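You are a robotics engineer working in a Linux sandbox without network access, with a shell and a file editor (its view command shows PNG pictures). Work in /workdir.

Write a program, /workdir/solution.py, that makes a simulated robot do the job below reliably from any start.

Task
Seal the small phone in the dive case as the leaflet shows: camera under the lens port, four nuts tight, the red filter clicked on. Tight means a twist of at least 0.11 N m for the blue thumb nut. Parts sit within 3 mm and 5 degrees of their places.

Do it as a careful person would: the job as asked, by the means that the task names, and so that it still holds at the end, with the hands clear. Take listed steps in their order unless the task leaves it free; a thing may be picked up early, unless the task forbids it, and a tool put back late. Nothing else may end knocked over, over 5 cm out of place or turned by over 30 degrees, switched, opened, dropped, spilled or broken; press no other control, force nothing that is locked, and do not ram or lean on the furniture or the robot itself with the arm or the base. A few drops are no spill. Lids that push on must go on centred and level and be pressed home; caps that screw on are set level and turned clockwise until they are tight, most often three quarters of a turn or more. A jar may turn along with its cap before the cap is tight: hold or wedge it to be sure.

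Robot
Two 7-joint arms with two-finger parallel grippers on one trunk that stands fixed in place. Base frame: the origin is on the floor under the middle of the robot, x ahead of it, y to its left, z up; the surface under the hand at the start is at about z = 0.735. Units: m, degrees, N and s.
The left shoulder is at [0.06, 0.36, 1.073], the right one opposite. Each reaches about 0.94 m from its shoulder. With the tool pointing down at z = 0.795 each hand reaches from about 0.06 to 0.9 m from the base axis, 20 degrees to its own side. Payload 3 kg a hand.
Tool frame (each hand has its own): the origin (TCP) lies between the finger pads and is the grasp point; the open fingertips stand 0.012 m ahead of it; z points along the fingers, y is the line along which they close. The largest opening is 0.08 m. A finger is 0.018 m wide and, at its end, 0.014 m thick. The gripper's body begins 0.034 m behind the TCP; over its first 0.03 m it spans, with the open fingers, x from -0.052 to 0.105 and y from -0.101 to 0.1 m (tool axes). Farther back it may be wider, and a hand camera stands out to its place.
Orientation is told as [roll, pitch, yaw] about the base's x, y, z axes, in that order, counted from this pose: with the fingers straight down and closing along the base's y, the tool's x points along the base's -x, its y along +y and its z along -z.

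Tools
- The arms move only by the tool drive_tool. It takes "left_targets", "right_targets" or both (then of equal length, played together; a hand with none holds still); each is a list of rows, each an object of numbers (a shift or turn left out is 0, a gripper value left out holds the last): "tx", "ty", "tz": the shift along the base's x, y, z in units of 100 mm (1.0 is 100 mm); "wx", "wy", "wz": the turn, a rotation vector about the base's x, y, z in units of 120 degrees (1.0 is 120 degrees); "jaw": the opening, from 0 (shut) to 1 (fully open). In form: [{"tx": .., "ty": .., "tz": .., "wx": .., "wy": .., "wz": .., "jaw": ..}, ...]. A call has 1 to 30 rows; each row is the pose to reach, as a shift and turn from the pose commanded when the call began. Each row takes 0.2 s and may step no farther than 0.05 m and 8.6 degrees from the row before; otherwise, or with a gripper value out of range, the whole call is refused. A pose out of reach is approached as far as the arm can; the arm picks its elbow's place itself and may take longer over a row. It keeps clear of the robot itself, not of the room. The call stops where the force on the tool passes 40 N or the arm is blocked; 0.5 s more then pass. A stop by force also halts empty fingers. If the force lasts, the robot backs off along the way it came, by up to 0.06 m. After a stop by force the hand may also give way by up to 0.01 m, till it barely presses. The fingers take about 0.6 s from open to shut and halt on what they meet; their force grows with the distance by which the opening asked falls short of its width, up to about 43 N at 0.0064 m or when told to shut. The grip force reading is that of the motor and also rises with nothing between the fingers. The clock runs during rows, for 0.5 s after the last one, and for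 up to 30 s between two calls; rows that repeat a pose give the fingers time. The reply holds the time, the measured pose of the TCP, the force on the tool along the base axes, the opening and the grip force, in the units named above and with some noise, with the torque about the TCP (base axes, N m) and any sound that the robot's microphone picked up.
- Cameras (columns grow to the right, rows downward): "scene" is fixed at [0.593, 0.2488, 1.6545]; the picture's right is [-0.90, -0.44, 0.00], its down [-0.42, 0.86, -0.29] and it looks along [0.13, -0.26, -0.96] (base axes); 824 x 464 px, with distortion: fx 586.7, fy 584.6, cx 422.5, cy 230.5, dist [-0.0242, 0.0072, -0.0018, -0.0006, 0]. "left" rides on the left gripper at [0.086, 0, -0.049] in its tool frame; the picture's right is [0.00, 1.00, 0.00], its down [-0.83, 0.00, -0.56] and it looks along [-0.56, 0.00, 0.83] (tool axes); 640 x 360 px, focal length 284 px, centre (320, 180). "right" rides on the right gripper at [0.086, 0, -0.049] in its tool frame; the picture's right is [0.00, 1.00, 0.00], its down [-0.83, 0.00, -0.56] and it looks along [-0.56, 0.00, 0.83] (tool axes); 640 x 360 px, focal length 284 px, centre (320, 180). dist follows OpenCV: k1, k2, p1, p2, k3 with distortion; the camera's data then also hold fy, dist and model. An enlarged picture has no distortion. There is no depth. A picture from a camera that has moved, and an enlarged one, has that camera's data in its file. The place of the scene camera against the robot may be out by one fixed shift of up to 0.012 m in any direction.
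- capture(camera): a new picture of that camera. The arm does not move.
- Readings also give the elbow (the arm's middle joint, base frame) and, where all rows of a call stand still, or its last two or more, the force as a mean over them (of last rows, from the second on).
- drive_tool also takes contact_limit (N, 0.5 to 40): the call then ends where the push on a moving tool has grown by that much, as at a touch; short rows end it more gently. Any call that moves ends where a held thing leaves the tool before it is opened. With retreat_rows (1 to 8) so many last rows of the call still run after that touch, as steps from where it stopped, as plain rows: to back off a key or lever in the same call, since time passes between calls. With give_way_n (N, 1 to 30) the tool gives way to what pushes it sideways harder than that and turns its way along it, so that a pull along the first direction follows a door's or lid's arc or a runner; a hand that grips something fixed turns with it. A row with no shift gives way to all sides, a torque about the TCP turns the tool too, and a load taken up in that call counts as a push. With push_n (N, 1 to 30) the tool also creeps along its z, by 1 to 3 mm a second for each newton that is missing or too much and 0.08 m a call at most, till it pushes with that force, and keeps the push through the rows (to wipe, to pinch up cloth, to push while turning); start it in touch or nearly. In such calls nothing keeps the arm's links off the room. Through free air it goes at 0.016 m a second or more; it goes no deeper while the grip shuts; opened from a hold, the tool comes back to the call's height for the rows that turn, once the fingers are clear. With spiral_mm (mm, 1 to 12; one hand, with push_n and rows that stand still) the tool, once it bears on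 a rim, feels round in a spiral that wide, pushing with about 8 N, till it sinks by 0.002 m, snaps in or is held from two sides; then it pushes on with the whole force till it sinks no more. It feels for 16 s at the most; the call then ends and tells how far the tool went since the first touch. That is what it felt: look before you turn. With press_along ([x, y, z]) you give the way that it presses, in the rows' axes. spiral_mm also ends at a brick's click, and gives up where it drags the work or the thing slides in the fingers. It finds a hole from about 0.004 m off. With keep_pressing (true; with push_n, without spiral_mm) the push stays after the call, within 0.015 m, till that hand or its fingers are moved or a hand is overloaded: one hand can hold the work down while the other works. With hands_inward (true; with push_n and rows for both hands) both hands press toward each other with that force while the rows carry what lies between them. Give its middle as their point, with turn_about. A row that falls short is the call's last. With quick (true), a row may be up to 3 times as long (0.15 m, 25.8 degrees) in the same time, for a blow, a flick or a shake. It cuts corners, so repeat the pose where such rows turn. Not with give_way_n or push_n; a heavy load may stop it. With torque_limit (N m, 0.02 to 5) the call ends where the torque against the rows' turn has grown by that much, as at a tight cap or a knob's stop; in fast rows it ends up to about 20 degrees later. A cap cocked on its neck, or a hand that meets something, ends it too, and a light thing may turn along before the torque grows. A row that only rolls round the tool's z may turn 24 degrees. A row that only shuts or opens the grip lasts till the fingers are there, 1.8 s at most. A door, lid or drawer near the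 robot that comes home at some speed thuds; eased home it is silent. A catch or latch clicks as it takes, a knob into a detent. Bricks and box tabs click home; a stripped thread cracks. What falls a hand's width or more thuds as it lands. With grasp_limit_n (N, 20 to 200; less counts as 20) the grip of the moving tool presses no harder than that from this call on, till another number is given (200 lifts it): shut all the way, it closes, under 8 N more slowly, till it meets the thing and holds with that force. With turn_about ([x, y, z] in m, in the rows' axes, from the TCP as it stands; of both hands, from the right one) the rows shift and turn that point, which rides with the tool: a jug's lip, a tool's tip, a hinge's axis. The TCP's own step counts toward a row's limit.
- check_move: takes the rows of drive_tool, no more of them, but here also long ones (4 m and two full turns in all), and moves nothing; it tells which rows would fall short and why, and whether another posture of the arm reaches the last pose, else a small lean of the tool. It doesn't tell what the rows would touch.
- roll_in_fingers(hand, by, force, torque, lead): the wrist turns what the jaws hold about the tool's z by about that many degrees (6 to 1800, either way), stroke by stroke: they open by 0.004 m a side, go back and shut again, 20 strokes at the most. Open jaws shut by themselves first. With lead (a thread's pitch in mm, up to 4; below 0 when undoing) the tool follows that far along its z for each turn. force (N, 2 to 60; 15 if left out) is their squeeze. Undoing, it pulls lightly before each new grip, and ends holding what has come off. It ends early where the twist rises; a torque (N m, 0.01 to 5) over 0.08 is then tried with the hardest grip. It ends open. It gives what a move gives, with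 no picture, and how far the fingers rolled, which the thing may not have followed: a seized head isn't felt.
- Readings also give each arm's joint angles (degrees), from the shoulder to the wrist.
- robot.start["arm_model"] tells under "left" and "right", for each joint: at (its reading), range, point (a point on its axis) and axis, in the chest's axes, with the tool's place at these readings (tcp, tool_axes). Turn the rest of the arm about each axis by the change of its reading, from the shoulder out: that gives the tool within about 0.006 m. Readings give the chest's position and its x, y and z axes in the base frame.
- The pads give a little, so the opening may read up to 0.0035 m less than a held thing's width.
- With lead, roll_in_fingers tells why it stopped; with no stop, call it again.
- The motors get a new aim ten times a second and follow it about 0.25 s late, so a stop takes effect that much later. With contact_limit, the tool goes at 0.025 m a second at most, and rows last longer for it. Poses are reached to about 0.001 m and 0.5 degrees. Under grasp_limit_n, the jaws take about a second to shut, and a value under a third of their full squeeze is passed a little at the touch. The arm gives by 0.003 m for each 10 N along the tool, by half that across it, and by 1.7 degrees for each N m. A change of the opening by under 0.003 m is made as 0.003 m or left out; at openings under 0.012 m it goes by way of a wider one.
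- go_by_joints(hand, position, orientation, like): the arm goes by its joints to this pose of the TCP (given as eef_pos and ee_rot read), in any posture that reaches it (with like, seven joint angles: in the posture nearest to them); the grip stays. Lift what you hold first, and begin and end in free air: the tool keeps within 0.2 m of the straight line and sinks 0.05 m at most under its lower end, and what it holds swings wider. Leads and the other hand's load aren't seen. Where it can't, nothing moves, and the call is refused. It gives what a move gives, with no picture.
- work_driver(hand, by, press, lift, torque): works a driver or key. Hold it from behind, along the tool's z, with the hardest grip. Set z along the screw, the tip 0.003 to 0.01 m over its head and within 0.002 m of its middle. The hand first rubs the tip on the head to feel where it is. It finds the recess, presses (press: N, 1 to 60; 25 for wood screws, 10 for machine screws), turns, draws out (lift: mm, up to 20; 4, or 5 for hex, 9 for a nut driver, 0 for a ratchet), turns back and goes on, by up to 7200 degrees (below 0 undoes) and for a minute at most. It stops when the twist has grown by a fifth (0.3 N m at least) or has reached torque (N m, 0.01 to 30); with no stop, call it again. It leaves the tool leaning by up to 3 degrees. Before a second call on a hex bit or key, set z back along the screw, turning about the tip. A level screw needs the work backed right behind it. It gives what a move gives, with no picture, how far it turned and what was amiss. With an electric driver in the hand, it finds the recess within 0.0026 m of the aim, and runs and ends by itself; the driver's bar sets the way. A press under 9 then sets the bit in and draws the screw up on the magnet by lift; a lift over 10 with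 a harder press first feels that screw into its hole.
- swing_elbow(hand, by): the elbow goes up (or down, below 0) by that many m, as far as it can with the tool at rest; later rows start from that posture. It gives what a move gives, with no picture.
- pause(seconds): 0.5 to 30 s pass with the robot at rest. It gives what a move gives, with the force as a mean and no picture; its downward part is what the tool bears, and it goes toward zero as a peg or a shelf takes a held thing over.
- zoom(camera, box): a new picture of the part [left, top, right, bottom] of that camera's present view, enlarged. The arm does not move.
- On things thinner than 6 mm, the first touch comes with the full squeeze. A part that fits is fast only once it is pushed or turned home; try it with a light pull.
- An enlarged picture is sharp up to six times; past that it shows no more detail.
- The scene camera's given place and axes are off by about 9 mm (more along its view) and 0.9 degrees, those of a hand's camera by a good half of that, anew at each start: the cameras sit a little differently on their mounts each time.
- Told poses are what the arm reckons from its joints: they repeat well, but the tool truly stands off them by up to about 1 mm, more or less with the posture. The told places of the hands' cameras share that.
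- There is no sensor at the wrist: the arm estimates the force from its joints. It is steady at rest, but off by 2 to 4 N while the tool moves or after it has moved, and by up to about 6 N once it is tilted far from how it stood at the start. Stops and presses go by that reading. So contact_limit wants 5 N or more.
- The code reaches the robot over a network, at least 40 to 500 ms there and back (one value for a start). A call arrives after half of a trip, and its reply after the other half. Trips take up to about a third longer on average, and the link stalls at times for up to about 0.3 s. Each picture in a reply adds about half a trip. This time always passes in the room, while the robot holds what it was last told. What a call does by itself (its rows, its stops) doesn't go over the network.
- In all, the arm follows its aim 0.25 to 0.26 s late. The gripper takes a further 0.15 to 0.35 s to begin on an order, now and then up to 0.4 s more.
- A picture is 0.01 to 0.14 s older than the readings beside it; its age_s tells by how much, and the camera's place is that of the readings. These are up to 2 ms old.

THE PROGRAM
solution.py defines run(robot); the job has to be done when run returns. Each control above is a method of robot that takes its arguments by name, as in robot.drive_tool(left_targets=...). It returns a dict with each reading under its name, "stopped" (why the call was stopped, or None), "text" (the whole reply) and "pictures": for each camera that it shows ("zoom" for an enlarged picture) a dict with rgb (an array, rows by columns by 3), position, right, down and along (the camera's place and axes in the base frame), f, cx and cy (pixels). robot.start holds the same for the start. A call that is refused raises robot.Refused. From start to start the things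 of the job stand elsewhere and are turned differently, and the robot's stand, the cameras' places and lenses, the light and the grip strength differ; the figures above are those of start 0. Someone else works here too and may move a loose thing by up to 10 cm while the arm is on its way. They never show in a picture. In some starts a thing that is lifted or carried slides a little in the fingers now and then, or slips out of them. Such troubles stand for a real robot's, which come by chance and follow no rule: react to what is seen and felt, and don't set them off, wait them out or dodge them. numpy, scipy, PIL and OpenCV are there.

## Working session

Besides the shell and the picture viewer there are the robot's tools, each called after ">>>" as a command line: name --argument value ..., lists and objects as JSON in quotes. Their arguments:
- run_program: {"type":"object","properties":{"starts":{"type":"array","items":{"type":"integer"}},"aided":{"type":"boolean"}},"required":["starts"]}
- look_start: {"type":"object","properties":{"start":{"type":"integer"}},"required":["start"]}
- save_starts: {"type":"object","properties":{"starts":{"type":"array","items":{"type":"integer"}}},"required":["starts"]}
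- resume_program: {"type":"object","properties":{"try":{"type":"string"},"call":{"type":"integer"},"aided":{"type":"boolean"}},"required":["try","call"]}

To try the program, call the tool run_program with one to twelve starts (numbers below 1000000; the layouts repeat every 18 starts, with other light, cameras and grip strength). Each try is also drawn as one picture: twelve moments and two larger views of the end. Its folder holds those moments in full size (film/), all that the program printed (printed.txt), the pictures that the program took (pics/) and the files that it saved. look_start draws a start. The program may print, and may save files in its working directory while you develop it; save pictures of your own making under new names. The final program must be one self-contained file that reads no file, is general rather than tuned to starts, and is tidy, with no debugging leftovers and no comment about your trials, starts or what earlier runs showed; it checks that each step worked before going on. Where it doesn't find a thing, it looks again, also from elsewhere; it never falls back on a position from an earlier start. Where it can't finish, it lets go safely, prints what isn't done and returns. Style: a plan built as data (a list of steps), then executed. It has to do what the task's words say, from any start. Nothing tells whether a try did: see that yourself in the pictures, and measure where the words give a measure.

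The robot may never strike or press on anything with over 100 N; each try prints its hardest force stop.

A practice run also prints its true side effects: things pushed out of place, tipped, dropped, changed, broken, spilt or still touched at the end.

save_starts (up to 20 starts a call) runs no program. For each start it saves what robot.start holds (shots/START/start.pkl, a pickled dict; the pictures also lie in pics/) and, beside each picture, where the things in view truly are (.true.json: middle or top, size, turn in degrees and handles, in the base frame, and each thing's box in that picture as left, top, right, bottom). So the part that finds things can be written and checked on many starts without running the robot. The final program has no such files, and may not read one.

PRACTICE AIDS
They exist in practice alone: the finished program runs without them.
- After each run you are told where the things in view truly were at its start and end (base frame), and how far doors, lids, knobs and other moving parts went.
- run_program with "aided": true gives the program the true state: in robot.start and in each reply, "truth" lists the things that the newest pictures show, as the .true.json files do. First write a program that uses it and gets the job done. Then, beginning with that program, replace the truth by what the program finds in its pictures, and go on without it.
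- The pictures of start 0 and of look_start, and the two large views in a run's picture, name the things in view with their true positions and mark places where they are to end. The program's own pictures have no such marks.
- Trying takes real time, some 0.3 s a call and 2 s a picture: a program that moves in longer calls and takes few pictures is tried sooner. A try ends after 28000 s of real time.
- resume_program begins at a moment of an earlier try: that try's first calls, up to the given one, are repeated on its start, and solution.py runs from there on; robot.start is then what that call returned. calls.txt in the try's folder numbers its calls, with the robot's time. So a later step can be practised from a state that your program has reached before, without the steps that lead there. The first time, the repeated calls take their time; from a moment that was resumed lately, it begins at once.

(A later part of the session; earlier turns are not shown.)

>>> run_program --starts '[75,76,77,78,79,80,81,82,83,84,87,91]'

```text
start 75: the program ran to its end; ended at 1881 s after 805 calls; force stops 0; side effects: none; picture: runs/063_start75/film.png
truly, at the start (base frame, m): dive housing middle [0.648, -0.095, 0.756], turned -90.0 degrees; small teal phone middle [0.606, 0.024, 0.745], turned -64.0 degrees; clear housing lid middle [0.685, -0.292, 0.75], turned 144.0 degrees; blue thumb nut middle [0.579, 0.148, 0.746], turned 17.0 degrees; blue thumb nut middle [0.571, 0.104, 0.746], turned -84.0 degrees; blue thumb nut middle [0.635, 0.16, 0.746], turned 147.0 degrees; blue thumb nut middle [0.774, 0.015, 0.746], turned 173.0 degrees; red lens filter middle [0.737, 0.14, 0.747], turned 40.0 degrees; dive case board middle [0.64, -0.095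, 0.738], turned -90.0 degrees; dive case leaflet middle [0.924, -0.022, 0.868], turned -95.0 degrees
truly, at the end (base frame, m): dive housing middle [0.407, -0.003, 0.75], turned 175.0 degrees; small teal phone middle [0.406, -0.01, 0.743], turned 174.0 degrees; clear housing lid middle [0.407, -0.01, 0.76], turned 175.0 degrees; blue thumb nut middle [0.375, 0.066, 0.761], turned 65.0 degrees; blue thumb nut middle [0.437, -0.086, 0.761], turned -178.0 degrees; blue thumb nut middle [0.451, 0.059, 0.761], turned 11.0 degrees; blue thumb nut middle [0.362, -0.079, 0.761], turned 129.0 degrees; red lens filter middle [0.403, -0.054, 0.764], turned -12.0 degrees; dive case board middle [0.64, -0.095, 0.738], turned -90.0 degrees
Done: the phone is sealed in, four nuts are tight and the filter is clicked on.

start 76: the program ran to its end; ended at 1885 s after 875 calls; force stops 0; side effects: none; picture: runs/063_start76/film.png
truly, at the start (base frame, m): dive housing middle [0.629, -0.085, 0.756], turned 100.0 degrees; small teal phone middle [0.696, 0.067, 0.745], turned -91.0 degrees; clear housing lid middle [0.638, -0.3, 0.75], turned -91.0 degrees; blue thumb nut middle [0.556, 0.183, 0.746], turned 50.0 degrees; blue thumb nut middle [0.644, 0.012, 0.746], turned 34.0 degrees; blue thumb nut middle [0.693, 0.166, 0.746], turned 15.0 degrees; blue thumb nut middle [0.803, 0.124, 0.746], turned 158.0 degrees; red lens filter middle [0.55, 0.06, 0.747], turned 28.0 degrees; dive case board middle [0.679, -0.063, 0.738], turned -91.0 degrees
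truly, at the end (base frame, m): dive housing middle [0.428, 0.007, 0.75], turned 176.0 degrees; small teal phone middle [0.428, 0.0, 0.743], turned 176.0 degrees; clear housing lid middle [0.428, 0.0, 0.76], turned 176.0 degrees; blue thumb nut middle [0.395, 0.075, 0.761], turned 113.0 degrees; blue thumb nut middle [0.46, -0.076, 0.761], turned -106.0 degrees; blue thumb nut middle [0.471, 0.07, 0.761], turned -125.0 degrees; blue thumb nut middle [0.385, -0.07, 0.761], turned 131.0 degrees; red lens filter middle [0.424, -0.044, 0.764], turned 92.0 degrees
Setback at 'lay the phone in, camera at the port's end': the phone is not seen where it should be
Done: the phone is sealed in, four nuts are tight and the filter is clicked on.

start 77: the program ran to its end; ended at 1790 s after 812 calls; force stops 0; side effects: none; picture: runs/063_start77/film.png
truly, at the start (base frame, m): dive housing middle [0.791, -0.051, 0.756], turned -13.0 degrees; small teal phone middle [0.776, 0.137, 0.745], turned 98.0 degrees; clear housing lid middle [0.671, -0.237, 0.75], turned -115.0 degrees; blue thumb nut middle [0.774, 0.262, 0.744], turned 123.0 degrees; blue thumb nut middle [0.609, 0.028, 0.746], turned -48.0 degrees; blue thumb nut middle [0.596, -0.027, 0.746], turned -156.0 degrees; blue thumb nut middle [0.84, 0.215, 0.746], turned -145.0 degrees; red lens filter middle [0.616, 0.16, 0.747], turned 59.0 degrees; dive case board middle [0.723, -0.005, 0.738], turned -92.0 degrees
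truly, at the end (base frame, m): dive housing middle [0.434, 0.014, 0.75], turned 180.0 degrees; small teal phone middle [0.434, 0.006, 0.743], turned 180.0 degrees; clear housing lid middle [0.434, 0.007, 0.76], turned 180.0 degrees; blue thumb nut middle [0.472, 0.079, 0.761], turned 52.0 degrees; blue thumb nut middle [0.396, 0.079, 0.761], turned 18.0 degrees; blue thumb nut middle [0.471, -0.067, 0.761], turned -117.0 degrees; blue thumb nut middle [0.395, -0.067, 0.761], turned 145.0 degrees; red lens filter middle [0.434, -0.037, 0.764], turned -36.0 degrees
Done: the phone is sealed in, four nuts are tight and the filter is clicked on.

start 78: the program ran to its end; ended at 1787 s after 831 calls; force stops 0; side effects: none; picture: runs/063_start78/film.png
truly, at the start (base frame, m): dive housing middle [0.556, -0.006, 0.756], turned 110.0 degrees; small teal phone middle [0.634, 0.118, 0.745], turned -89.0 degrees; clear housing lid middle [0.615, -0.204, 0.75], turned -21.0 degrees; blue thumb nut middle [0.736, 0.238, 0.746], turned -90.0 degrees; blue thumb nut middle [0.528, 0.158, 0.746], turned -94.0 degrees; blue thumb nut middle [0.575, 0.181, 0.746], turned -145.0 degrees; blue thumb nut middle [0.784, 0.077, 0.74], turned -25.0 degrees; red lens filter middle [0.626, 0.257, 0.746], turned 126.0 degrees; dive case board middle [0.622, -0.012, 0.738], turned -89.0 degrees
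truly, at the end (base frame, m): dive housing middle [0.384, 0.018, 0.75], turned 172.0 degrees; small teal phone middle [0.383, 0.011, 0.743], turned 172.0 degrees; clear housing lid middle [0.383, 0.01, 0.76], turned 171.0 degrees; blue thumb nut middle [0.431, 0.077, 0.761], turned 141.0 degrees; blue thumb nut middle [0.41, -0.067, 0.761], turned -157.0 degrees; blue thumb nut middle [0.356, 0.088, 0.761], turned -126.0 degrees; blue thumb nut middle [0.334, -0.056, 0.761], turned -77.0 degrees; red lens filter middle [0.377, -0.033, 0.764], turned 43.0 degrees
Done: the phone is sealed in, four nuts are tight and the filter is clicked on.

start 79: the program ran to its end; ended at 1711 s after 826 calls; force stops 0; side effects: none; picture: runs/063_start79/film.png
truly, at the start (base frame, m): dive housing middle [0.65, -0.011, 0.756], turned -93.0 degrees; small teal phone middle [0.681, 0.141, 0.745], turned 91.0 degrees; clear housing lid middle [0.686, -0.207, 0.75], turned 147.0 degrees; blue thumb nut middle [0.533, 0.072, 0.746], turned 127.0 degrees; blue thumb nut middle [0.512, 0.031, 0.746], turned 70.0 degrees; blue thumb nut middle [0.526, 0.232, 0.746], turned 157.0 degrees; blue thumb nut middle [0.784, 0.01, 0.744], turned -109.0 degrees; red lens filter middle [0.524, 0.163, 0.747], turned 35.0 degrees; dive case board middle [0.642, -0.01, 0.738], turned -93.0 degrees
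truly, at the end (base frame, m): dive housing middle [0.406, 0.01, 0.75], turned 176.0 degrees; small teal phone middle [0.405, 0.002, 0.743], turned 176.0 degrees; clear housing lid middle [0.405, 0.003, 0.76], turned 177.0 degrees; blue thumb nut middle [0.373, 0.078, 0.761], turned 180.0 degrees; blue thumb nut middle [0.438, -0.073, 0.761], turned 10.0 degrees; blue thumb nut middle [0.449, 0.073, 0.761], turned 114.0 degrees; blue thumb nut middle [0.362, -0.067, 0.761], turned 157.0 degrees; red lens filter middle [0.403, -0.041, 0.764], turned 74.0 degrees
Done: the phone is sealed in, four nuts are tight and the filter is clicked on.

start 80: the program ran to its end; ended at 1992 s after 868 calls; force stops 0; side effects: none; picture: runs/063_start80/film.png
truly, at the start (base frame, m): dive housing middle [0.715, -0.023, 0.756], turned -85.0 degrees; small teal phone middle [0.682, 0.187, 0.745], turned 10.0 degrees; clear housing lid middle [0.663, -0.228, 0.75], turned -166.0 degrees; blue thumb nut middle [0.555, -0.039, 0.746], turned 34.0 degrees; blue thumb nut middle [0.707, 0.075, 0.746], turned 161.0 degrees; blue thumb nut middle [0.573, 0.22, 0.74], turned -124.0 degrees; blue thumb nut middle [0.793, 0.158, 0.74], turned 127.0 degrees; red lens filter middle [0.621, 0.08, 0.747], turned -31.0 degrees; dive case board middle [0.668, -0.067, 0.738], turned -84.0 degrees
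truly, at the end (base frame, m): dive housing middle [0.421, 0.002, 0.75], turned 173.0 degrees; small teal phone middle [0.421, -0.005, 0.743], turned 173.0 degrees; clear housing lid middle [0.421, -0.005, 0.76], turned 173.0 degrees; blue thumb nut middle [0.449, -0.083, 0.761], turned -22.0 degrees; blue thumb nut middle [0.467, 0.062, 0.761], turned 4.0 degrees; blue thumb nut middle [0.392, 0.072, 0.761], turned -129.0 degrees; blue thumb nut middle [0.373, -0.073, 0.761], turned 59.0 degrees; red lens filter middle [0.415, -0.049, 0.764], turned 6.0 degrees
Done: the phone is sealed in, four nuts are tight and the filter is clicked on.

start 81: the program ran to its end; ended at 1833 s after 825 calls; force stops 0; side effects: none; picture: runs/063_start81/film.png
truly, at the start (base frame, m): dive housing middle [0.558, -0.184, 0.756], turned -3.0 degrees; small teal phone middle [0.765, -0.079, 0.745], turned -171.0 degrees; clear housing lid middle [0.72, -0.339, 0.75], turned -147.0 degrees; blue thumb nut middle [0.62, -0.023, 0.746], turned 73.0 degrees; blue thumb nut middle [0.575, 0.062, 0.746], turned 47.0 degrees; blue thumb nut middle [0.614, 0.048, 0.746], turned -16.0 degrees; blue thumb nut middle [0.833, -0.051, 0.744], turned 108.0 degrees; red lens filter middle [0.549, 0.12, 0.745], turned 119.0 degrees; dive case board middle [0.69, -0.145, 0.738], turned -90.0 degrees
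truly, at the end (base frame, m): dive housing middle [0.437, 0.003, 0.75], turned 174.0 degrees; small teal phone middle [0.437, -0.005, 0.743], turned 175.0 degrees; clear housing lid middle [0.436, -0.005, 0.76], turned 174.0 degrees; blue thumb nut middle [0.467, -0.081, 0.761], turned 21.0 degrees; blue thumb nut middle [0.406, 0.071, 0.761], turned -6.0 degrees; blue thumb nut middle [0.481, 0.064, 0.761], turned -135.0 degrees; blue thumb nut middle [0.392, -0.074, 0.761], turned -37.0 degrees; red lens filter middle [0.432, -0.049, 0.764], turned 72.0 degrees; short pink lead middle [0.568, 0.639, 0.737]; dive case board middle [0.69, -0.145, 0.738], turned -90.0 degrees; narrow pink plug middle [0.652, 0.619, 0.739], turned -90.0 degrees
Done: the phone is sealed in, four nuts are tight and the filter is clicked on.

start 82: the program ran to its end; ended at 1938 s after 829 calls; force stops 0; side effects: none; picture: runs/063_start82/film.png
truly, at the start (base frame, m): dive housing middle [0.669, 0.018, 0.756], turned -108.0 degrees; small teal phone middle [0.604, 0.168, 0.745], turned 105.0 degrees; clear housing lid middle [0.608, -0.169, 0.75], turned -139.0 degrees; blue thumb nut middle [0.536, -0.011, 0.746], turned 121.0 degrees; blue thumb nut middle [0.744, 0.233, 0.746], turned -35.0 degrees; blue thumb nut middle [0.675, 0.237, 0.746], turned -32.0 degrees; blue thumb nut middle [0.783, 0.183, 0.743], turned 119.0 degrees; red lens filter middle [0.496, 0.176, 0.745], turned -81.0 degrees; dive case board middle [0.64, 0.005, 0.738], turned -90.0 degrees
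truly, at the end (base frame, m): dive housing middle [0.402, 0.006, 0.75], turned 174.0 degrees; small teal phone middle [0.401, -0.002, 0.743], turned 174.0 degrees; clear housing lid middle [0.402, -0.003, 0.76], turned 174.0 degrees; blue thumb nut middle [0.431, -0.079, 0.761], turned 70.0 degrees; blue thumb nut middle [0.447, 0.067, 0.761], turned -150.0 degrees; blue thumb nut middle [0.372, 0.075, 0.761], turned -112.0 degrees; blue thumb nut middle [0.356, -0.07, 0.761], turned 67.0 degrees; red lens filter middle [0.397, -0.047, 0.764], turned -177.0 degrees
Done: the phone is sealed in, four nuts are tight and the filter is clicked on.

start 83: the program ran to its end; ended at 1709 s after 828 calls; force stops 0; side effects: none; picture: runs/063_start83/film.png
truly, at the start (base frame, m): dive housing middle [0.634, -0.093, 0.756], turned -91.0 degrees; small teal phone middle [0.625, 0.008, 0.745], turned 99.0 degrees; clear housing lid middle [0.661, -0.265, 0.75], turned 58.0 degrees; blue thumb nut middle [0.52, 0.123, 0.746], turned -114.0 degrees; blue thumb nut middle [0.57, 0.167, 0.746], turned 124.0 degrees; blue thumb nut middle [0.745, 0.145, 0.746], turned 106.0 degrees; blue thumb nut middle [0.743, -0.016, 0.746], turned -52.0 degrees; red lens filter middle [0.502, 0.057, 0.747], turned 114.0 degrees; dive case leaflet middle [0.927, -0.01, 0.868], turned -87.0 degrees; dive case board middle [0.626, -0.093, 0.738], turned -91.0 degrees
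truly, at the end (base frame, m): dive housing middle [0.417, 0.02, 0.75], turned -178.0 degrees; small teal phone middle [0.418, 0.013, 0.743], turned -178.0 degrees; clear housing lid middle [0.418, 0.013, 0.76], turned -178.0 degrees; blue thumb nut middle [0.459, -0.059, 0.761], turned -177.0 degrees; blue thumb nut middle [0.377, 0.084, 0.761], turned 166.0 degrees; blue thumb nut middle [0.453, 0.087, 0.761], turned -45.0 degrees; blue thumb nut middle [0.383, -0.062, 0.761], turned -38.0 degrees; red lens filter middle [0.42, -0.031, 0.764], turned 34.0 degrees; dive case board middle [0.626, -0.093, 0.738], turned -91.0 degrees; short pink lead middle [0.518, 0.689, 0.737]; narrow pink plug middle [0.602, 0.669, 0.739], turned -90.0 degrees
Setback at 'bring the housing within reach of both hands': the housing slipped out of the fingers
Done: the phone is sealed in, four nuts are tight and the filter is clicked on.

start 84: the program ran to its end; ended at 2100 s after 971 calls; force stops 0; side effects: none; picture: runs/063_start84/film.png
truly, at the start (base frame, m): dive housing middle [0.553, 0.008, 0.756], turned 55.0 degrees; small teal phone middle [0.544, 0.221, 0.745], turned -174.0 degrees; clear housing lid middle [0.63, -0.189, 0.75], turned -173.0 degrees; blue thumb nut middle [0.705, 0.013, 0.746], turned 20.0 degrees; blue thumb nut middle [0.642, 0.201, 0.746], turned -121.0 degrees; blue thumb nut middle [0.774, 0.275, 0.743], turned -4.0 degrees; blue thumb nut middle [0.778, 0.03, 0.74], turned 172.0 degrees; red lens filter middle [0.67, 0.258, 0.747], turned -15.0 degrees; dive case board middle [0.629, 0.01, 0.738], turned -93.0 degrees
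truly, at the end (base frame, m): dive housing middle [0.397, -0.007, 0.75], turned 174.0 degrees; small teal phone middle [0.396, -0.014, 0.743], turned 174.0 degrees; clear housing lid middle [0.396, -0.014, 0.76], turned 174.0 degrees; blue thumb nut middle [0.426, -0.091, 0.761], turned -41.0 degrees; blue thumb nut middle [0.366, 0.062, 0.761], turned -114.0 degrees; blue thumb nut middle [0.351, -0.083, 0.761], turned 42.0 degrees; blue thumb nut middle [0.442, 0.054, 0.761], turned 11.0 degrees; red lens filter middle [0.392, -0.058, 0.764], turned -96.0 degrees
Setback at 'set nut 1 on its stud': the nut is not seen where it should be
Setback at 'set nut 4 on its stud': the nut slipped out of the fingers
Done: the phone is sealed in, four nuts are tight and the filter is clicked on.

start 87: the program ran to its end; ended at 2004 s after 913 calls; force stops 0; side effects: none; picture: runs/063_start87/film.png
truly, at the start (base frame, m): dive housing middle [0.694, -0.185, 0.756], turned 116.0 degrees; small teal phone middle [0.774, 0.081, 0.745], turned 86.0 degrees; clear housing lid middle [0.647, -0.385, 0.75], turned -27.0 degrees; blue thumb nut middle [0.59, 0.014, 0.746], turned 163.0 degrees; blue thumb nut middle [0.546, 0.002, 0.74], turned -130.0 degrees; blue thumb nut middle [0.705, -0.001, 0.746], turned -5.0 degrees; blue thumb nut middle [0.821, -0.044, 0.746], turned -114.0 degrees; red lens filter middle [0.648, -0.046, 0.747], turned -96.0 degrees; dive case board middle [0.693, -0.183, 0.738], turned -91.0 degrees
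truly, at the end (base frame, m): dive housing middle [0.443, 0.014, 0.75], turned 176.0 degrees; small teal phone middle [0.443, 0.006, 0.743], turned 176.0 degrees; clear housing lid middle [0.443, 0.006, 0.76], turned 176.0 degrees; blue thumb nut middle [0.41, 0.082, 0.761], turned -135.0 degrees; blue thumb nut middle [0.476, -0.069, 0.761], turned -23.0 degrees; blue thumb nut middle [0.486, 0.076, 0.761], turned 101.0 degrees; blue thumb nut middle [0.4, -0.064, 0.761], turned -97.0 degrees; red lens filter middle [0.44, -0.038, 0.764], turned -150.0 degrees; short pink lead middle [0.568, 0.639, 0.737]; dive case board middle [0.693, -0.183, 0.738], turned -91.0 degrees; narrow pink plug middle [0.652, 0.619, 0.739], turned -90.0 degrees
Setback at 'set nut 1 on its stud': the fingers did not close squarely on the nut
Done: the phone is sealed in, four nuts are tight and the filter is clicked on.

start 91: the program ran to its end; ended at 1954 s after 1002 calls; force stops 0; side effects: none; picture: runs/063_start91/film.png
truly, at the start (base frame, m): dive housing middle [0.749, -0.045, 0.756], turned -89.0 degrees; small teal phone middle [0.764, 0.064, 0.745], turned -75.0 degrees; clear housing lid middle [0.755, -0.267, 0.75], turned -167.0 degrees; blue thumb nut middle [0.691, 0.165, 0.746], turned -104.0 degrees; blue thumb nut middle [0.803, 0.214, 0.746], turned -12.0 degrees; blue thumb nut middle [0.61, 0.018, 0.746], turned 9.0 degrees; blue thumb nut middle [0.888, 0.057, 0.743], turned 82.0 degrees; red lens filter middle [0.642, 0.218, 0.746], turned -156.0 degrees; dive case board middle [0.741, -0.046, 0.738], turned -89.0 degrees
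truly, at the end (base frame, m): dive housing middle [0.464, 0.028, 0.75], turned 173.0 degrees; small teal phone middle [0.463, 0.02, 0.743], turned 173.0 degrees; clear housing lid middle [0.463, 0.02, 0.76], turned 173.0 degrees; blue thumb nut middle [0.434, 0.097, 0.761], turned -149.0 degrees; blue thumb nut middle [0.51, 0.088, 0.761], turned -149.0 degrees; blue thumb nut middle [0.492, -0.057, 0.761], turned 103.0 degrees; blue thumb nut middle [0.416, -0.048, 0.761], turned -161.0 degrees; red lens filter middle [0.457, -0.024, 0.764], turned -163.0 degrees
Setback at 'lay the phone in, camera at the port's end': the phone slipped out of the fingers
Setback at 'set nut 1 on its stud': the nut is not seen where it should be
Done: the phone is sealed in, four nuts are tight and the filter is clicked on.
```

```bash
cd /workdir && ls src w | head -80 && grep -n -i -B6 -A6 "squarely" runs/063_start87/log.txt | head -80
```

```text
src:
a_geo.py
b_shapes.py
c_vision.py
d_arm.py
e_bench.py
f_job.py

w:
a.png
b.png
ba.py
build.py
c.png
ch508.png
ch514.png
d.png
dev.py
e1.py
e2.py
e3.py
e3h.py
e4.py
e5.py
e5h.py
ed.py
fh.pkl
fh.py
fh0.png
fh1.png
fh2.png
fh2.py
fh3.png
fh4.png
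fh5.png
fh6.png
final_053.py
final_055.py
fk.py
fl.py
fl0.png
fl1.png
fl2.png
fl2.py
fl3.png
fl4.png
fl5.png
fl6.png
fl7.png
fp0.png
fp1.png
fp2.png
fp3.png
hand0.png
hand1.png
hand2.png
keep.py
kin.py
lib0.py
log.py
m0.png
m1.png
m2.png
mont.py
off.py
off2.py
off3.py
offl.py
picmap.py
r2.py
sb.sh
src_old
src_v1
src_v2
src_v3
src_v4
src_v5
src_v6
src_v7
t1.py
54-[  436.1 c321 p68]   fit lid q 1.00 [446.8   1.5 751.2] yaw -90.4 tilt 0.7 | d [ 0.6  0.2 -0.2] 
55-[  436.1 c321 p68]   measured lid [-0.   0.3 16.2] yaw -0.1 tilt 0.7
56-[  436.1 c321 p68] == 7 set nut 1 on its stud  (real 259 s, table 734.9)
57-[  449.4 c330 p70]   fit nut q 0.96 [545.2   2.2 740. ] yaw -145.9 tilt 1.0 | d [ 1.  -0.6 -6.3] 
58-[  458.9 c337 p71]   fit nut q 0.94 [545.2   2.1 740. ] yaw -147.1 tilt 0.0 | d [ 0.  -0.1  0. ] 
59-[  465.0 c340 p71]    feel left 16.0 short 0.0 F [-0.4 -0.7  2.2] gap 0.0304
60:[  468.2 c342 p71] Setback at 'set nut 1 on its stud': the fingers did not close squarely on the nut
61-[  506.9 c372 p79]   board q 0.99
62-[  506.9 c372 p79]   board [ 693.6 -181.6  734.9] yaw -0.7 tilt 0.0 | housing [446.   1.]; phone [447.   1.]; lid [447.   2.]; nut [591.  14.]; nut [519. -56.]; nut [707.  -0.]; nut [822. -44.]; filter [650. -46.]
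63-[  520.5 c381 p81]   fit housing q 0.98 [445.6   1.2 735. ] yaw -90.4 tilt 0.1 | d [-0.8 -0.2  0.1] 
64-[  532.3 c390 p83]   fit nut q 0.92 [520.  -56.7 740.5] yaw 103.6 tilt 0.1 | d [ 0.8 -0.7 -5.9] 
65-[  541.9 c397 p84]   fit nut q 0.98 [520.2 -56.7 740.5] yaw 103.8 tilt 0.0 | d [ 0.2 -0.   0. ] 
66-[  547.9 c400 p84]    feel right 16.0 short 0.0 F [-0.1 -1.6  2.3] gap 0.0297
```

```bash
cd /workdir && cat src/a_geo.py src/b_shapes.py src/c_vision.py
```

```text
"""Seal a small phone in its dive case: phone, lid, four thumb nuts, red filter.

Lengths are in metres and poses are 4 x 4 matrices in the base frame. The shapes of the parts are
given in millimetres: x runs toward the camera end and z up. The steps are listed in PLAN.
"""
from collections import namedtuple
from copy import copy
from heapq import heappop, heappush
from itertools import compress, islice, product

import cv2
import numpy as np
from scipy.ndimage import gaussian_filter1d
from scipy.optimize import least_squares
from scipy.spatial.transform import Rotation

MM = 1e-3
DEG = np.pi / 180
UP = np.array([0.0, 0.0, 1.0])


class Setback(Exception):
    """A step did not work this time."""


# ---------------------------------------------------------------------------------- geometry

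def unit(v):
    return v / max(np.linalg.norm(v), 1e-12)


def dist(a, b):
    return float(np.linalg.norm(np.subtract(a, b)))


def wrap(degrees):
    return (degrees + 180) % 360 - 180


def nearest_heading(heading, to):
    """Of a heading and its opposite, the one nearer to another."""
    return to + wrap(2 * (heading - to)) / 2


def turn(rotvec):
    return Rotation.from_rotvec(rotvec).as_matrix()


def rotvec(R):
    return Rotation.from_matrix(R).as_rotvec()


def pose(p=(0, 0, 0), R=None):
    T = np.eye(4)
    T[:3, 3] = p
    if R is not None:
        T[:3, :3] = R
    return T


def level(p=(0, 0, 0), yaw=0.0):
    return pose(p, turn(UP * yaw * DEG))


def pitched(degrees):
    return pose(R=turn([0, degrees * DEG, 0]))


def inverse(T):
    return pose(-T[:3, :3].T @ T[:3, 3], T[:3, :3].T)


def place(T, points):
    return np.asarray(points) @ T[:3, :3].T + T[:3, 3]


def nudged(T, x):
    """T shifted by x[:3] and turned by x[3:], both in its own axes."""
    return T @ pose(x[:3], turn(x[3:6]))


def shifted(T, shift):
    return pose(T[:3, 3] + shift, T[:3, :3])


def apart(S, T):
    """The distance between two poses, seen from above."""
    return dist(S[:2, 3], T[:2, 3])


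def bearing(v):
    return float(np.arctan2(v[1], v[0]) / DEG)


def yaw_of(T):
    return bearing(T[:, 0])


def angle(a, b):
    return float(np.arccos(np.clip(unit(a) @ unit(b), -1, 1)) / DEG)


def tilt_of(T):
    """The angle between a pose's z axis and the vertical, whichever way the axis points."""
    return float(np.arccos(min(abs(T[2, 2]), 1)) / DEG)


def swing(a, b):
    """The rotation vector of the smallest turn from direction a to direction b."""
    return unit(np.cross(a, b)) * angle(a, b) * DEG


def levelled(T, within):
    """T set exactly upright if it is tilted by no more than so many degrees."""
    return level(T[:3, 3], yaw_of(T)) if tilt_of(T) <= within else T


def compass(step, start=0.0):
    """Level directions all round, so many degrees apart."""
    t = (start + np.arange(0, 360, step)) * DEG
    return np.stack([np.cos(t), np.sin(t), np.zeros_like(t)], 1)


def space(a, b):
    """The distance between two convex shapes, seen from above; below 0 if they overlap."""
    ways = compass(0.5).T
    return float(((a @ ways).min(0) - (b @ ways).max(0)).max())


def meet(origins, directions):
    """The point nearest to several lines."""
    across = [np.eye(3) - np.outer(unit(d), unit(d)) for d in directions]
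    return np.linalg.solve(sum(across), sum(A @ p for A, p in zip(across, origins)))


Option = namedtuple("Option", "cost pose")


def cheapest(options, surcharge=lambda option: 0):
    """Yields options by their cost plus a surcharge, which is worked out only where it matters."""
    queue = sorted((option.cost, False, k) for k, option in enumerate(options))
    while queue and queue[0][0] < np.inf:
        cost, charged, k = heappop(queue)
        if charged:
            yield options[k]
        else:
            heappush(queue, (cost + surcharge(options[k]), True, k))


def spread(shift, tilt):
    """By how much a pose may be off: millimetres along and degrees about its x, y and z."""
    return np.r_[np.multiply(shift, MM), np.multiply(tilt, DEG)]


def solve(residuals, spreads, scale, x, rounds):
    """Robust least squares. Each unknown is drawn toward 0 and may stray by about its spread."""
    stiffness = 1 / np.square(spreads)
    for _ in range(rounds):
        r = residuals(x) / scale
        J = np.stack([(residuals(x + d) / scale - r) / 1e-6 for d in 1e-6 * np.eye(len(x))], 1)
        w = 1 / (1 + r * r)
        x = x - np.linalg.solve(J.T @ (w[:, None] * J) + np.diag(stiffness),
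                                J.T @ (w * r) + stiffness * x)
    return x


# ------------------------------------------------------------------------------------ shapes

def grid(xs, ys, zs):
    return np.array(list(product(xs, ys, zs))) * MM


def at(x, z):
    return np.array([x, 0, z]) * MM


def disc(radius, z, x=0.0):
    return at(x, z) + compass(10) * radius * MM


def plate(length, width, radius, z, x=0.0):
    """A rectangle with rounded corners."""
    return np.array([(x + a * (length / 2 - radius + radius * np.cos(t)),
                      b * (width / 2 - radius + radius * np.sin(t)), z)
                     for a, b, t in product((1, -1), (1, -1), np.linspace(0, np.pi / 2, 6))]) * MM


def stack(*rings):
    return np.vstack(rings)


def knob(radius, height, bevel=0.8):
    """A bevelled cylinder about its own middle."""
    return stack(*[disc(r, side * z) for side in (1, -1)
                   for r, z in ((radius, height / 2 - bevel), (radius - bevel, height / 2))])


TOOL_DOWN = np.diag([-1.0, 1.0, -1.0])
TIP = 12 * MM
HAND = stack(grid((-20, 20), np.linspace(-104, 104, 11), (-34, -90)),
             grid((-53, -36), (-18, 0, 18), (-46, -85)),
             grid((75, 105), (-20, 0, 20), (-42, -85)),
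             grid((-50, 50), (-50, 50), (-130, -250)))
FINGER = stack(*[grid(np.linspace(-half, half, 5), np.linspace(0, thick, 5), [z])
                 for z, half, thick in ((12, 9, 14), (2, 9, 15), (-8, 9, 16), (-34, 11, 27))])


def fingers(gap):
    """Points on both fingers, in the tool frame."""
    finger = FINGER + [0, gap / 2, 0]
    return finger, finger * [1, -1, 1]


def tool(p=(0, 0, 0), yaw=0.0, lean=(0, 0, 0)):
    """A tool pose: fingers down, turned by yaw degrees, then leaned by a rotation vector."""
    return pose(p, turn(lean) @ turn(UP * yaw * DEG) @ TOOL_DOWN)


def backed(T, by):
    """A tool pose drawn back along the fingers."""
    return T @ pose([0, 0, -by])


# An edge is the outline of a convex shape. The colour grows (RISES) or fades (FALLS) outward
# across the outline, or the outline is a dark LINE. A kind's most striking edge comes first.
Edge = namedtuple("Edge", "corners colour contrast")
RISES, FALLS, LINE = 1, -1, 0
# A solid is an upright block with rounded corners, to keep the hand clear of.
Solid = namedtuple("Solid", "x y length width radius low high")
# A grip is the pose of a tool whose fingers close on the middle of a part's sides. With a final
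# grip the part can be assembled; any other only serves to lay it down better.
Grip = namedtuple("Grip", "frame width cost final")
# A patch is the coloured area by which a part is spotted.
Patch = namedtuple("Patch", "colour middle length width")
# Bites are how far the fingertips may pass a grip's middle, the best first. Lies are the turns
# that a part's patch does not tell apart.
Kind = namedtuple("Kind", "name body opaque patch edges solids grips bites lies round",
                  defaults=[[level(), level(yaw=180)], False])
# A seat is a part's place in the housing. The part is aimed at it from hover above it, feels its
# way over the last depth, and is let go with the fingers at opening. A part that is upside down
# comes to rest at the height inverted.
Seat = namedtuple("Seat", "name kind place depth hover opening inverted", defaults=[np.inf])


def grips(places, yaws, width, cost=0.0, final=True):
    return [Grip(tool(at(x, z), yaw), width * MM, cost, final) for (x, z), yaw in product(places, yaws)]


def round_kind(name, colour, absorbed, diameter, height):
    body = knob(diameter / 2 - 0.15, height)
    by_rim = grips([(0, 0)], range(0, 360, 15), diameter)
    off_centre = [Grip(grip.frame @ pose(at(x, 0)), grip.width, 3.0, False) for grip in by_rim for x in (5, -5)]
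    by_faces = [Grip(pose(R=turn([side * 90 * DEG, 0, 0])) @ pitched(spin), height * MM, 4.0, False)
                for side, spin in product((1, -1), (0, 180))]
    by_corners = [Grip(grip.frame @ pose(R=turn([roll * DEG, 0, 0])), np.hypot(diameter, height) * MM, 6.0, False)
                  for grip in by_rim for roll in (45, -45)]
    lies = [level()] + [level(yaw=yaw) @ pitched(tilt) for tilt, step in ((30, 60), (90, 30))
                        for yaw in range(0, 6 * step, step)]
    return Kind(name, body, [body], Patch(colour, at(0, 0), diameter, diameter), [Edge(body, absorbed, RISES)],
                [Solid(0, 0, diameter, diameter, diameter / 2, -height / 2, height / 2)],
                by_rim + off_centre + by_faces + by_corners, (3.5, 2, 0.5, -1), lies, True)


STUDS = [(73, 38), (-73, -38), (-73, 38), (73, -38)]
FLOOR = 4
CASE_BODY = stack(plate(166, 100, 11.4, 0), plate(166, 100, 11.4, 15))
CASE_RIM = [Edge(stack(plate(166, 100, 11.4, 1), plate(166, 100, 11.4, 15)), "yellow", FALLS),
            Edge(plate(129, 95.1, 8.1, 16), "light", LINE)]
CASE_FLOOR = [Edge(plate(81.7, 51.5, 3.9, 4.1, x=-14.15), "yellow", RISES),
              Edge(disc(6.5, 4.1, x=46.85), "yellow", RISES)]
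CASE = Kind("housing", CASE_BODY, [CASE_BODY], Patch("yellow", at(0, 10), 166, 100), CASE_RIM + CASE_FLOOR,
            [Solid(0, 0, 166, 100, 11, 0, 4)]
            + [solid for s in (1, -1) for solid in (Solid(s * 72.5, 0, 21, 100, 0, 0, 16),
                                                    Solid(0, s * 47.5, 144, 5, 0, 0, 16),
                                                    Solid(s * 77, 0, 42, 56, 0, 0, 8.5))]
            + [Solid(x, y, 10, 10, 5, 0, 30) for x, y in STUDS],
            grips([(72.5, 14), (-72.5, 14)], (90, -90), 21, final=False), (2.5, 1))
FILLED_CASE = CASE._replace(edges=CASE_RIM, lies=[level()])
CLOSED_CASE = FILLED_CASE._replace(patch=Patch("yellow", at(-12, 29), 50, 16))
PHONE_BODY = stack(plate(118, 56, 8, 0), plate(118, 56, 8, 9))
PHONE = Kind("phone", PHONE_BODY, [PHONE_BODY], Patch("teal", at(0, 9), 115, 53),
             [Edge(plate(114.8, 52.8, 6.5, 9), "teal", FALLS), Edge(disc(7.2, 9.1, x=44), "teal", RISES)],
             [Solid(0, 0, 118, 56, 8, 0, 9)],
             grips([(0, 4.5)], (0, 180), 56) + grips([(18, 4.5), (-18, 4.5)], (0, 180), 56, 2.0, False), (3, 1.5, 0))
HANDLE = stack(*[plate(49.7 - cut, 15.5 - cut, 3 - cut / 2, z, x=-12)
                 for z, cut in ((6.8, 0), (15.2, 0), (16.7, 0.8), (17.8, 3), (18.2, 5.8))])
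PORT = stack(disc(13.95, 5.5, x=44.1), disc(13.95, 15, x=44.1))
LID_BODY = stack(plate(166, 100, 11, 0), plate(166, 100, 11, 5))
LENS = disc(10.2, 15.3, x=44.1)
LID = Kind("lid", LID_BODY, [HANDLE, PORT], Patch("yellow", at(-12, 13), 50, 16),
           [Edge(HANDLE, "yellow", FALLS), Edge(PORT, "light", RISES), Edge(LENS, "light", FALLS)],
           [Solid(0, 0, 166, 100, 11, 0, 5), Solid(-12, 0, 50, 16, 3, 0, 18), Solid(44, 0, 28, 28, 14, 0, 15)],
           grips([(-3, 11.5)], [180], 15.5) + grips([(-3, 11.5)], [0], 15.5, final=False), (4, 2.5, 1))
NUT = round_kind("nut", "blue", "red light", 18, 11)
FILTER = round_kind("filter", "red", "green light", 35, 13)
PHONE_SEAT = Seat("phone", PHONE, (0, 0, FLOOR), 12, 35, 59)
LID_SEAT = Seat("lid", LID, (0, 0, 16), 14, 28, 32)
NUT_SEATS = [Seat(f"nut {k}", NUT, (x, y, 31.2), 4.5, 45, 28, 26.4) for k, (x, y) in enumerate(STUDS, 1)]
FILTER_SEAT = Seat("filter", FILTER, (44.1, 0, 31.3), 12, 45, 42, 37)
THREAD, NUT_DOWN, FILTER_DOWN = 0.8, 26.4, 29.9
BOARD_DEPTH, BOARD_WIDTH, BOARD_HEIGHT = 270, 520, 6
BOARD_BODY = grid((-BOARD_DEPTH / 2, BOARD_DEPTH / 2), (-BOARD_WIDTH / 2, BOARD_WIDTH / 2), (0, BOARD_HEIGHT))
BOARD_SOLID = Solid(0, 0, BOARD_DEPTH + 3, BOARD_WIDTH + 3, 0, -50, BOARD_HEIGHT - 0.5)


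def distance_to(solids, T, points):
    """How near the points come to the solids of a thing at pose T."""
    u, v, w = (place(inverse(T), points) / MM).T
    x, y, length, width, radius, low, high = np.array(solids, float).T[..., None]
    q = np.stack([abs(u - x) - length / 2 + radius, abs(v - y) - width / 2 + radius])
    beside = np.linalg.norm(np.maximum(q, 0), axis=0) + np.minimum(q.max(0), 0) - radius
    return float(np.maximum(beside, np.maximum(low - w, w - high)).min()) * MM


# ------------------------------------------------------------------------------------ vision

PICTURE = np.array([640, 360])
COLOURS = {
    "yellow": lambda r, g, b: np.minimum(r, g) - b,
    "teal": lambda r, g, b: np.minimum(g, b) - r - abs(g - b),
    "blue": lambda r, g, b: b - np.maximum(r, g),
    "red": lambda r, g, b: r - np.maximum(g, b) - abs(g - b),
}
LIGHTS = {"light": (1 / 3, 1 / 3, 1 / 3), "red light": (1, 0, 0), "green light": (0, 1, 0)}
VIVID = 0.09
Fit = namedtuple("Fit", "pose quality mount")


class Shot:
    """A picture from a hand's camera, with the camera's place. blind masks the fingers and the border."""

    def __init__(self, picture, arm):
        self.rgb = picture["rgb"].astype(np.float32)
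        self.f, self.centre = picture["f"], np.array([picture["cx"], picture["cy"]]) - 0.5
        axes = np.stack([picture[k] for k in ("right", "down", "along")], 1)
        self.told = pose(picture["position"], Rotation.from_matrix(axes).as_matrix())
        self.mount, self.eye = arm.mount, nudged(self.told, arm.mount)
        self.channels = {}
        self.blind = np.ones(self.rgb.shape[:2], np.uint8)
        self.blind[3:-3, 3:-3] = 0
        for finger in fingers(arm.gap):
            self.hide(place(arm.tcp, finger))

    def advanced(self, by):
        """The same picture, with the camera taken to sit so much farther along its view."""
        shot = copy(self)
        shot.mount = self.mount + [0, 0, by, 0, 0, 0]
        shot.eye = nudged(self.told, shot.mount)
        return shot

    def project(self, points, eye=None):
        eye = self.eye if eye is None else eye
        d = (np.asarray(points) - eye[:3, 3]) @ eye[:3, :3]
        return d[..., :2] / np.maximum(d[..., 2:], 5 * MM) * self.f + self.centre

    def on_height(self, pixels, z):
        """Where the pixels' rays meet the level plane at z."""
        d = np.c_[(pixels - self.centre) / self.f, np.ones(len(pixels))] @ self.eye[:3, :3].T
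        return self.eye[:3, 3] + d * (z - self.eye[2, 3]) / np.minimum(d[:, 2:], -0.02)

    def scale(self, point):
        """Pixels to the metre at a point."""
        return self.f / dist(self.eye[:3, 3], point)

    def channel(self, colour):
        if colour not in self.channels:
            if colour in LIGHTS:
                self.channels[colour] = np.log(self.rgb @ np.float32(LIGHTS[colour]) + 20) / 3
            else:
                strength = COLOURS[colour](*self.rgb.transpose(2, 0, 1)) / (self.rgb.sum(2) + 60)
                self.channels[colour] = np.maximum(strength, -VIVID / 3)
        return self.channels[colour]

    def vivid(self, colour):
        """The mask of a colour, without specks."""
        mask = (self.channel(colour) > VIVID).astype(np.uint8)
        return mask & cv2.dilate(cv2.erode(mask, np.ones((2, 2))), np.ones((5, 5)))

    def cover(self, points):
        """The mask of a convex shape."""
        corners = np.clip(self.project(points), -2e4, 2e4).round().astype(np.int32)
        return cv2.fillConvexPoly(np.zeros_like(self.blind), cv2.convexHull(corners), 1)

    def hide(self, points):
        self.blind |= self.cover(points)

    def shows(self, pixels):
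        return sample(self.blind, pixels[None], 1)[0] == 0


def sample(image, pixels, outside):
    pixels = pixels.astype(np.float32)
    return cv2.remap(image, pixels[..., 0], pixels[..., 1], cv2.INTER_LINEAR, borderValue=outside)


def grown(mask, pixels):
    return (cv2.distanceTransform(1 - mask, cv2.DIST_L2, 3) <= pixels).astype(np.uint8)


def hull_of(mask):
    return cv2.convexHull(cv2.findNonZero(mask)).reshape(-1, 2).astype(float)


def patches(shot, patch, z):
    """The level pose, on the plane at z, of each whole area that has a patch's colour and about its size."""
    mask = shot.vivid(patch.colour)
    scale = shot.scale(shot.on_height(PICTURE[None] / 2, z)[0])
    count, labels, stats, _ = cv2.connectedComponentsWithStats(grown(mask, patch.length / 25 * MM * scale))
    found = []
    for k in 1 + np.argsort(-stats[1:, cv2.CC_STAT_AREA])[:30]:
        hull = hull_of(mask * (labels == k))
        (x, y), sides, heading = cv2.minAreaRect((shot.on_height(hull, z)[:, :2] / MM).astype(np.float32))
        fits = all(0.55 * size < side < 1.2 * size + 16
                   for side, size in zip(sorted(sides), (patch.width, patch.length)))
        if fits and shot.shows(hull + 2 * np.sign(hull - hull.mean(0))).all():
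            found.append(level([x * MM, y * MM, z], heading + 90 * (sides[0] < sides[1])))
    return found


def outline(shot, T, corners, eye):
    """Points along a convex shape's outline in a picture, and the outward normals there."""
    u = shot.project(place(T, corners), eye)
    a = cv2.convexHull(u.astype(np.float32), returnPoints=False).ravel()
    b = np.roll(a, -1)
    length = np.maximum(np.linalg.norm(u[b] - u[a], axis=1), 1e-9)
    run = np.r_[0, np.cumsum(length)]
    s = np.linspace(0, run[-1], int(np.clip(run[-1] / 7, 16, 300)), endpoint=False)
    k = np.searchsorted(run, s, "right") - 1
    t = ((s - run[k]) / length[k])[:, None]
    normals = (u[b] - u[a])[k][:, ::-1] * [1, -1] / length[k, None]
    normals *= np.sign(((u[a][k] - u.mean(0)) * normals).sum(1))[:, None]
    return corners[a[k]] * (1 - t) + corners[b[k]] * t, normals


def find_edge(image, pixels, normals, reach, contrast):
    """How far along each normal the edge lies, and whether there is one. Of a fading colour's
    strong edges the outermost counts."""
    s = np.arange(-reach - 6, reach + 6.1, 0.5)
    line = pixels[:, None] + s[None, :, None] * normals[:, None]
    aside = normals[:, None, ::-1] * [1.5, -1.5]
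    profile = sum(sample(image, line + k * aside, np.nan) for k in (-1, 0, 1)) / 3
    if contrast == LINE:
        response = 12 * gaussian_filter1d(profile, 3, axis=1, order=2, truncate=3.5)
    else:
        response = 5 * contrast * gaussian_filter1d(profile, 2, axis=1, order=1)
    response, s = np.nan_to_num(response[:, 11:-11]), s[11:-11]
    inner = response[:, 1:-1]
    peaks = (inner >= response[:, :-2]) & (inner >= response[:, 2:])
    strong = peaks & (inner >= (0.6 if contrast == FALLS else 1) * (inner * peaks).max(1, keepdims=True))
    i = (strong * np.arange(1, len(s) - 1)).argmax(1) + 1
    a, b, c = (response[np.arange(len(i)), i + k] for k in (-1, 0, 1))
    offset = s[i] + 0.5 * np.clip(0.5 * (a - c) / np.minimum(a - 2 * b + c, -1e-9), -1, 1)
    return offset, (b >= a) & (b >= c) & (b > 0.02)


def fit_edges(shots, edges, T, spreads, reach):
    """Fits a shape's edges to the pictures, searching within reach at first and then ever nearer.

    The quality is the least share of an edge that is found where the pose puts it. With twelve
    spreads, the last six let the mount of the camera that took the pictures be fitted as well.
    """
    def eyes(x):
        return [shot.eye if len(x) == 6 else nudged(shot.told, shot.mount + x[6:]) for shot in shots]

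    def residuals(x):
        at, eye = nudged(T, x), eyes(x)
        return np.concatenate([((shots[i].project(place(at, points), eye[i]) - seen) * normals).sum(1)
                               for i, points, seen, normals in matches])

    x = np.zeros(len(spreads))
    for reach in np.geomspace(reach, 0.5 * MM, 3 + int(np.log2(reach / MM))):
        at, matches, owners, scales, in_view = nudged(T, x), [], [], [], np.zeros(len(edges))
        for (i, eye), (k, edge) in product(enumerate(eyes(x)), enumerate(edges[:1] if reach > 5 * MM else edges)):
            points, normals = outline(shots[i], at, edge.corners, eye)
            pixels = shots[i].project(place(at, points), eye)
            scale = shots[i].scale(place(at, edge.corners.mean(0)))
            span = int(np.clip(reach * scale, 3, 80))
            offset, found = find_edge(shots[i].channel(edge.colour), pixels, normals, span, edge.contrast)
            seen, visible = pixels + offset[:, None] * normals, shots[i].shows(pixels)
            found &= visible & shots[i].shows(seen)
            matches.append((i, points[found], seen[found], normals[found]))
            owners += [k] * found.sum()
            scales += [max(0.7, span / 6, 0.18 * MM * scale)] * found.sum()
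            in_view[k] += visible.sum()
        if len(owners) < 15:
            return Fit(T, 0.0, shots[0].mount)
        x = solve(residuals, spreads, np.array(scales), x, 4)
    close = np.bincount(np.array(owners)[abs(residuals(x)) < 2.5 * np.array(scales)], minlength=len(edges))
    shares = (close / np.maximum(in_view, 1))[in_view >= min(12, in_view.max())]
    return Fit(nudged(T, x), shares.min(), shots[0].mount + (x[6:] if len(x) > 6 else 0))


def find_part(shots, kind, guess, spreads):
    """Fits a part that lies near a guess, trying the ways in which it may lie."""
    mark = kind.patch.middle
    middle, heading, sightings = place(guess, mark), yaw_of(guess), []
    for shot in shots:
        seen = sorted(patches(shot, kind.patch, middle[2]), key=lambda T: dist(T[:3, 3], middle))
        sightings += [(shot.eye[:3, 3], T) for T in seen[:1] if dist(T[:3, 3], middle) < 35 * MM]
    if sightings:
        middle, heading = sightings[0][1][:3, 3], nearest_heading(yaw_of(sightings[0][1]), heading)
    if len(sightings) > 1:
        middle = meet([eye for eye, _ in sightings], [T[:3, 3] - eye for eye, T in sightings])
    reach = (28 if len(spreads) > 6 else 4 if kind.round else 10) * MM
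    fits = [fit_edges(shots, kind.edges, level(middle, heading) @ lie @ pose(-mark), spreads, reach)
            for lie in kind.lies]
    return max(fits, key=lambda fit: fit.quality + 0.03 * (fit is fits[0]))


def find_board(shots, z):
    """The pose of the grey board: the place where its outline best matches the pictures' contrasts."""
    cell = 4 * MM
    xs, ys = np.arange(0.3, 1.1, cell), np.arange(-0.65, 0.65, cell)
    plane = np.stack(np.meshgrid(xs, ys, [z + BOARD_HEIGHT / 2 * MM], indexing="ij"), -1)[:, :, 0]
    slopes = 0
    for shot in shots:
        light = sample(np.where(shot.blind, np.nan, shot.channel("light")), shot.project(plane), np.nan)
        slopes += np.clip(np.nan_to_num(np.gradient(cv2.GaussianBlur(light, (5, 5), 1.2))), -0.01, 0.01)
    places = []
    for yaw in np.arange(-18, 18.1, 1.5):
        corners = place(level(yaw=yaw), BOARD_BODY)[:, 1::-1] / cell + 80
        hull = cv2.convexHull(corners.round().astype(np.int32))
        shape = cv2.fillConvexPoly(np.ones((161, 161), np.float32), hull, 0)
        match = sum(cv2.filter2D(slope, -1, kernel, borderType=cv2.BORDER_CONSTANT)
                    for slope, kernel in zip(slopes, np.gradient(shape)))
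        i, j = np.unravel_index(match.argmax(), match.shape)
        places.append((match.max(), level([xs[i], ys[j], z], yaw)))
    rough = max(places, key=lambda entry: entry[0])[1]
    return fit_edges(shots, [Edge(BOARD_BODY, "light", RISES)], rough, spread((9, 9, 0.01), (0.01, 0.01, 2)), 8 * MM)
```

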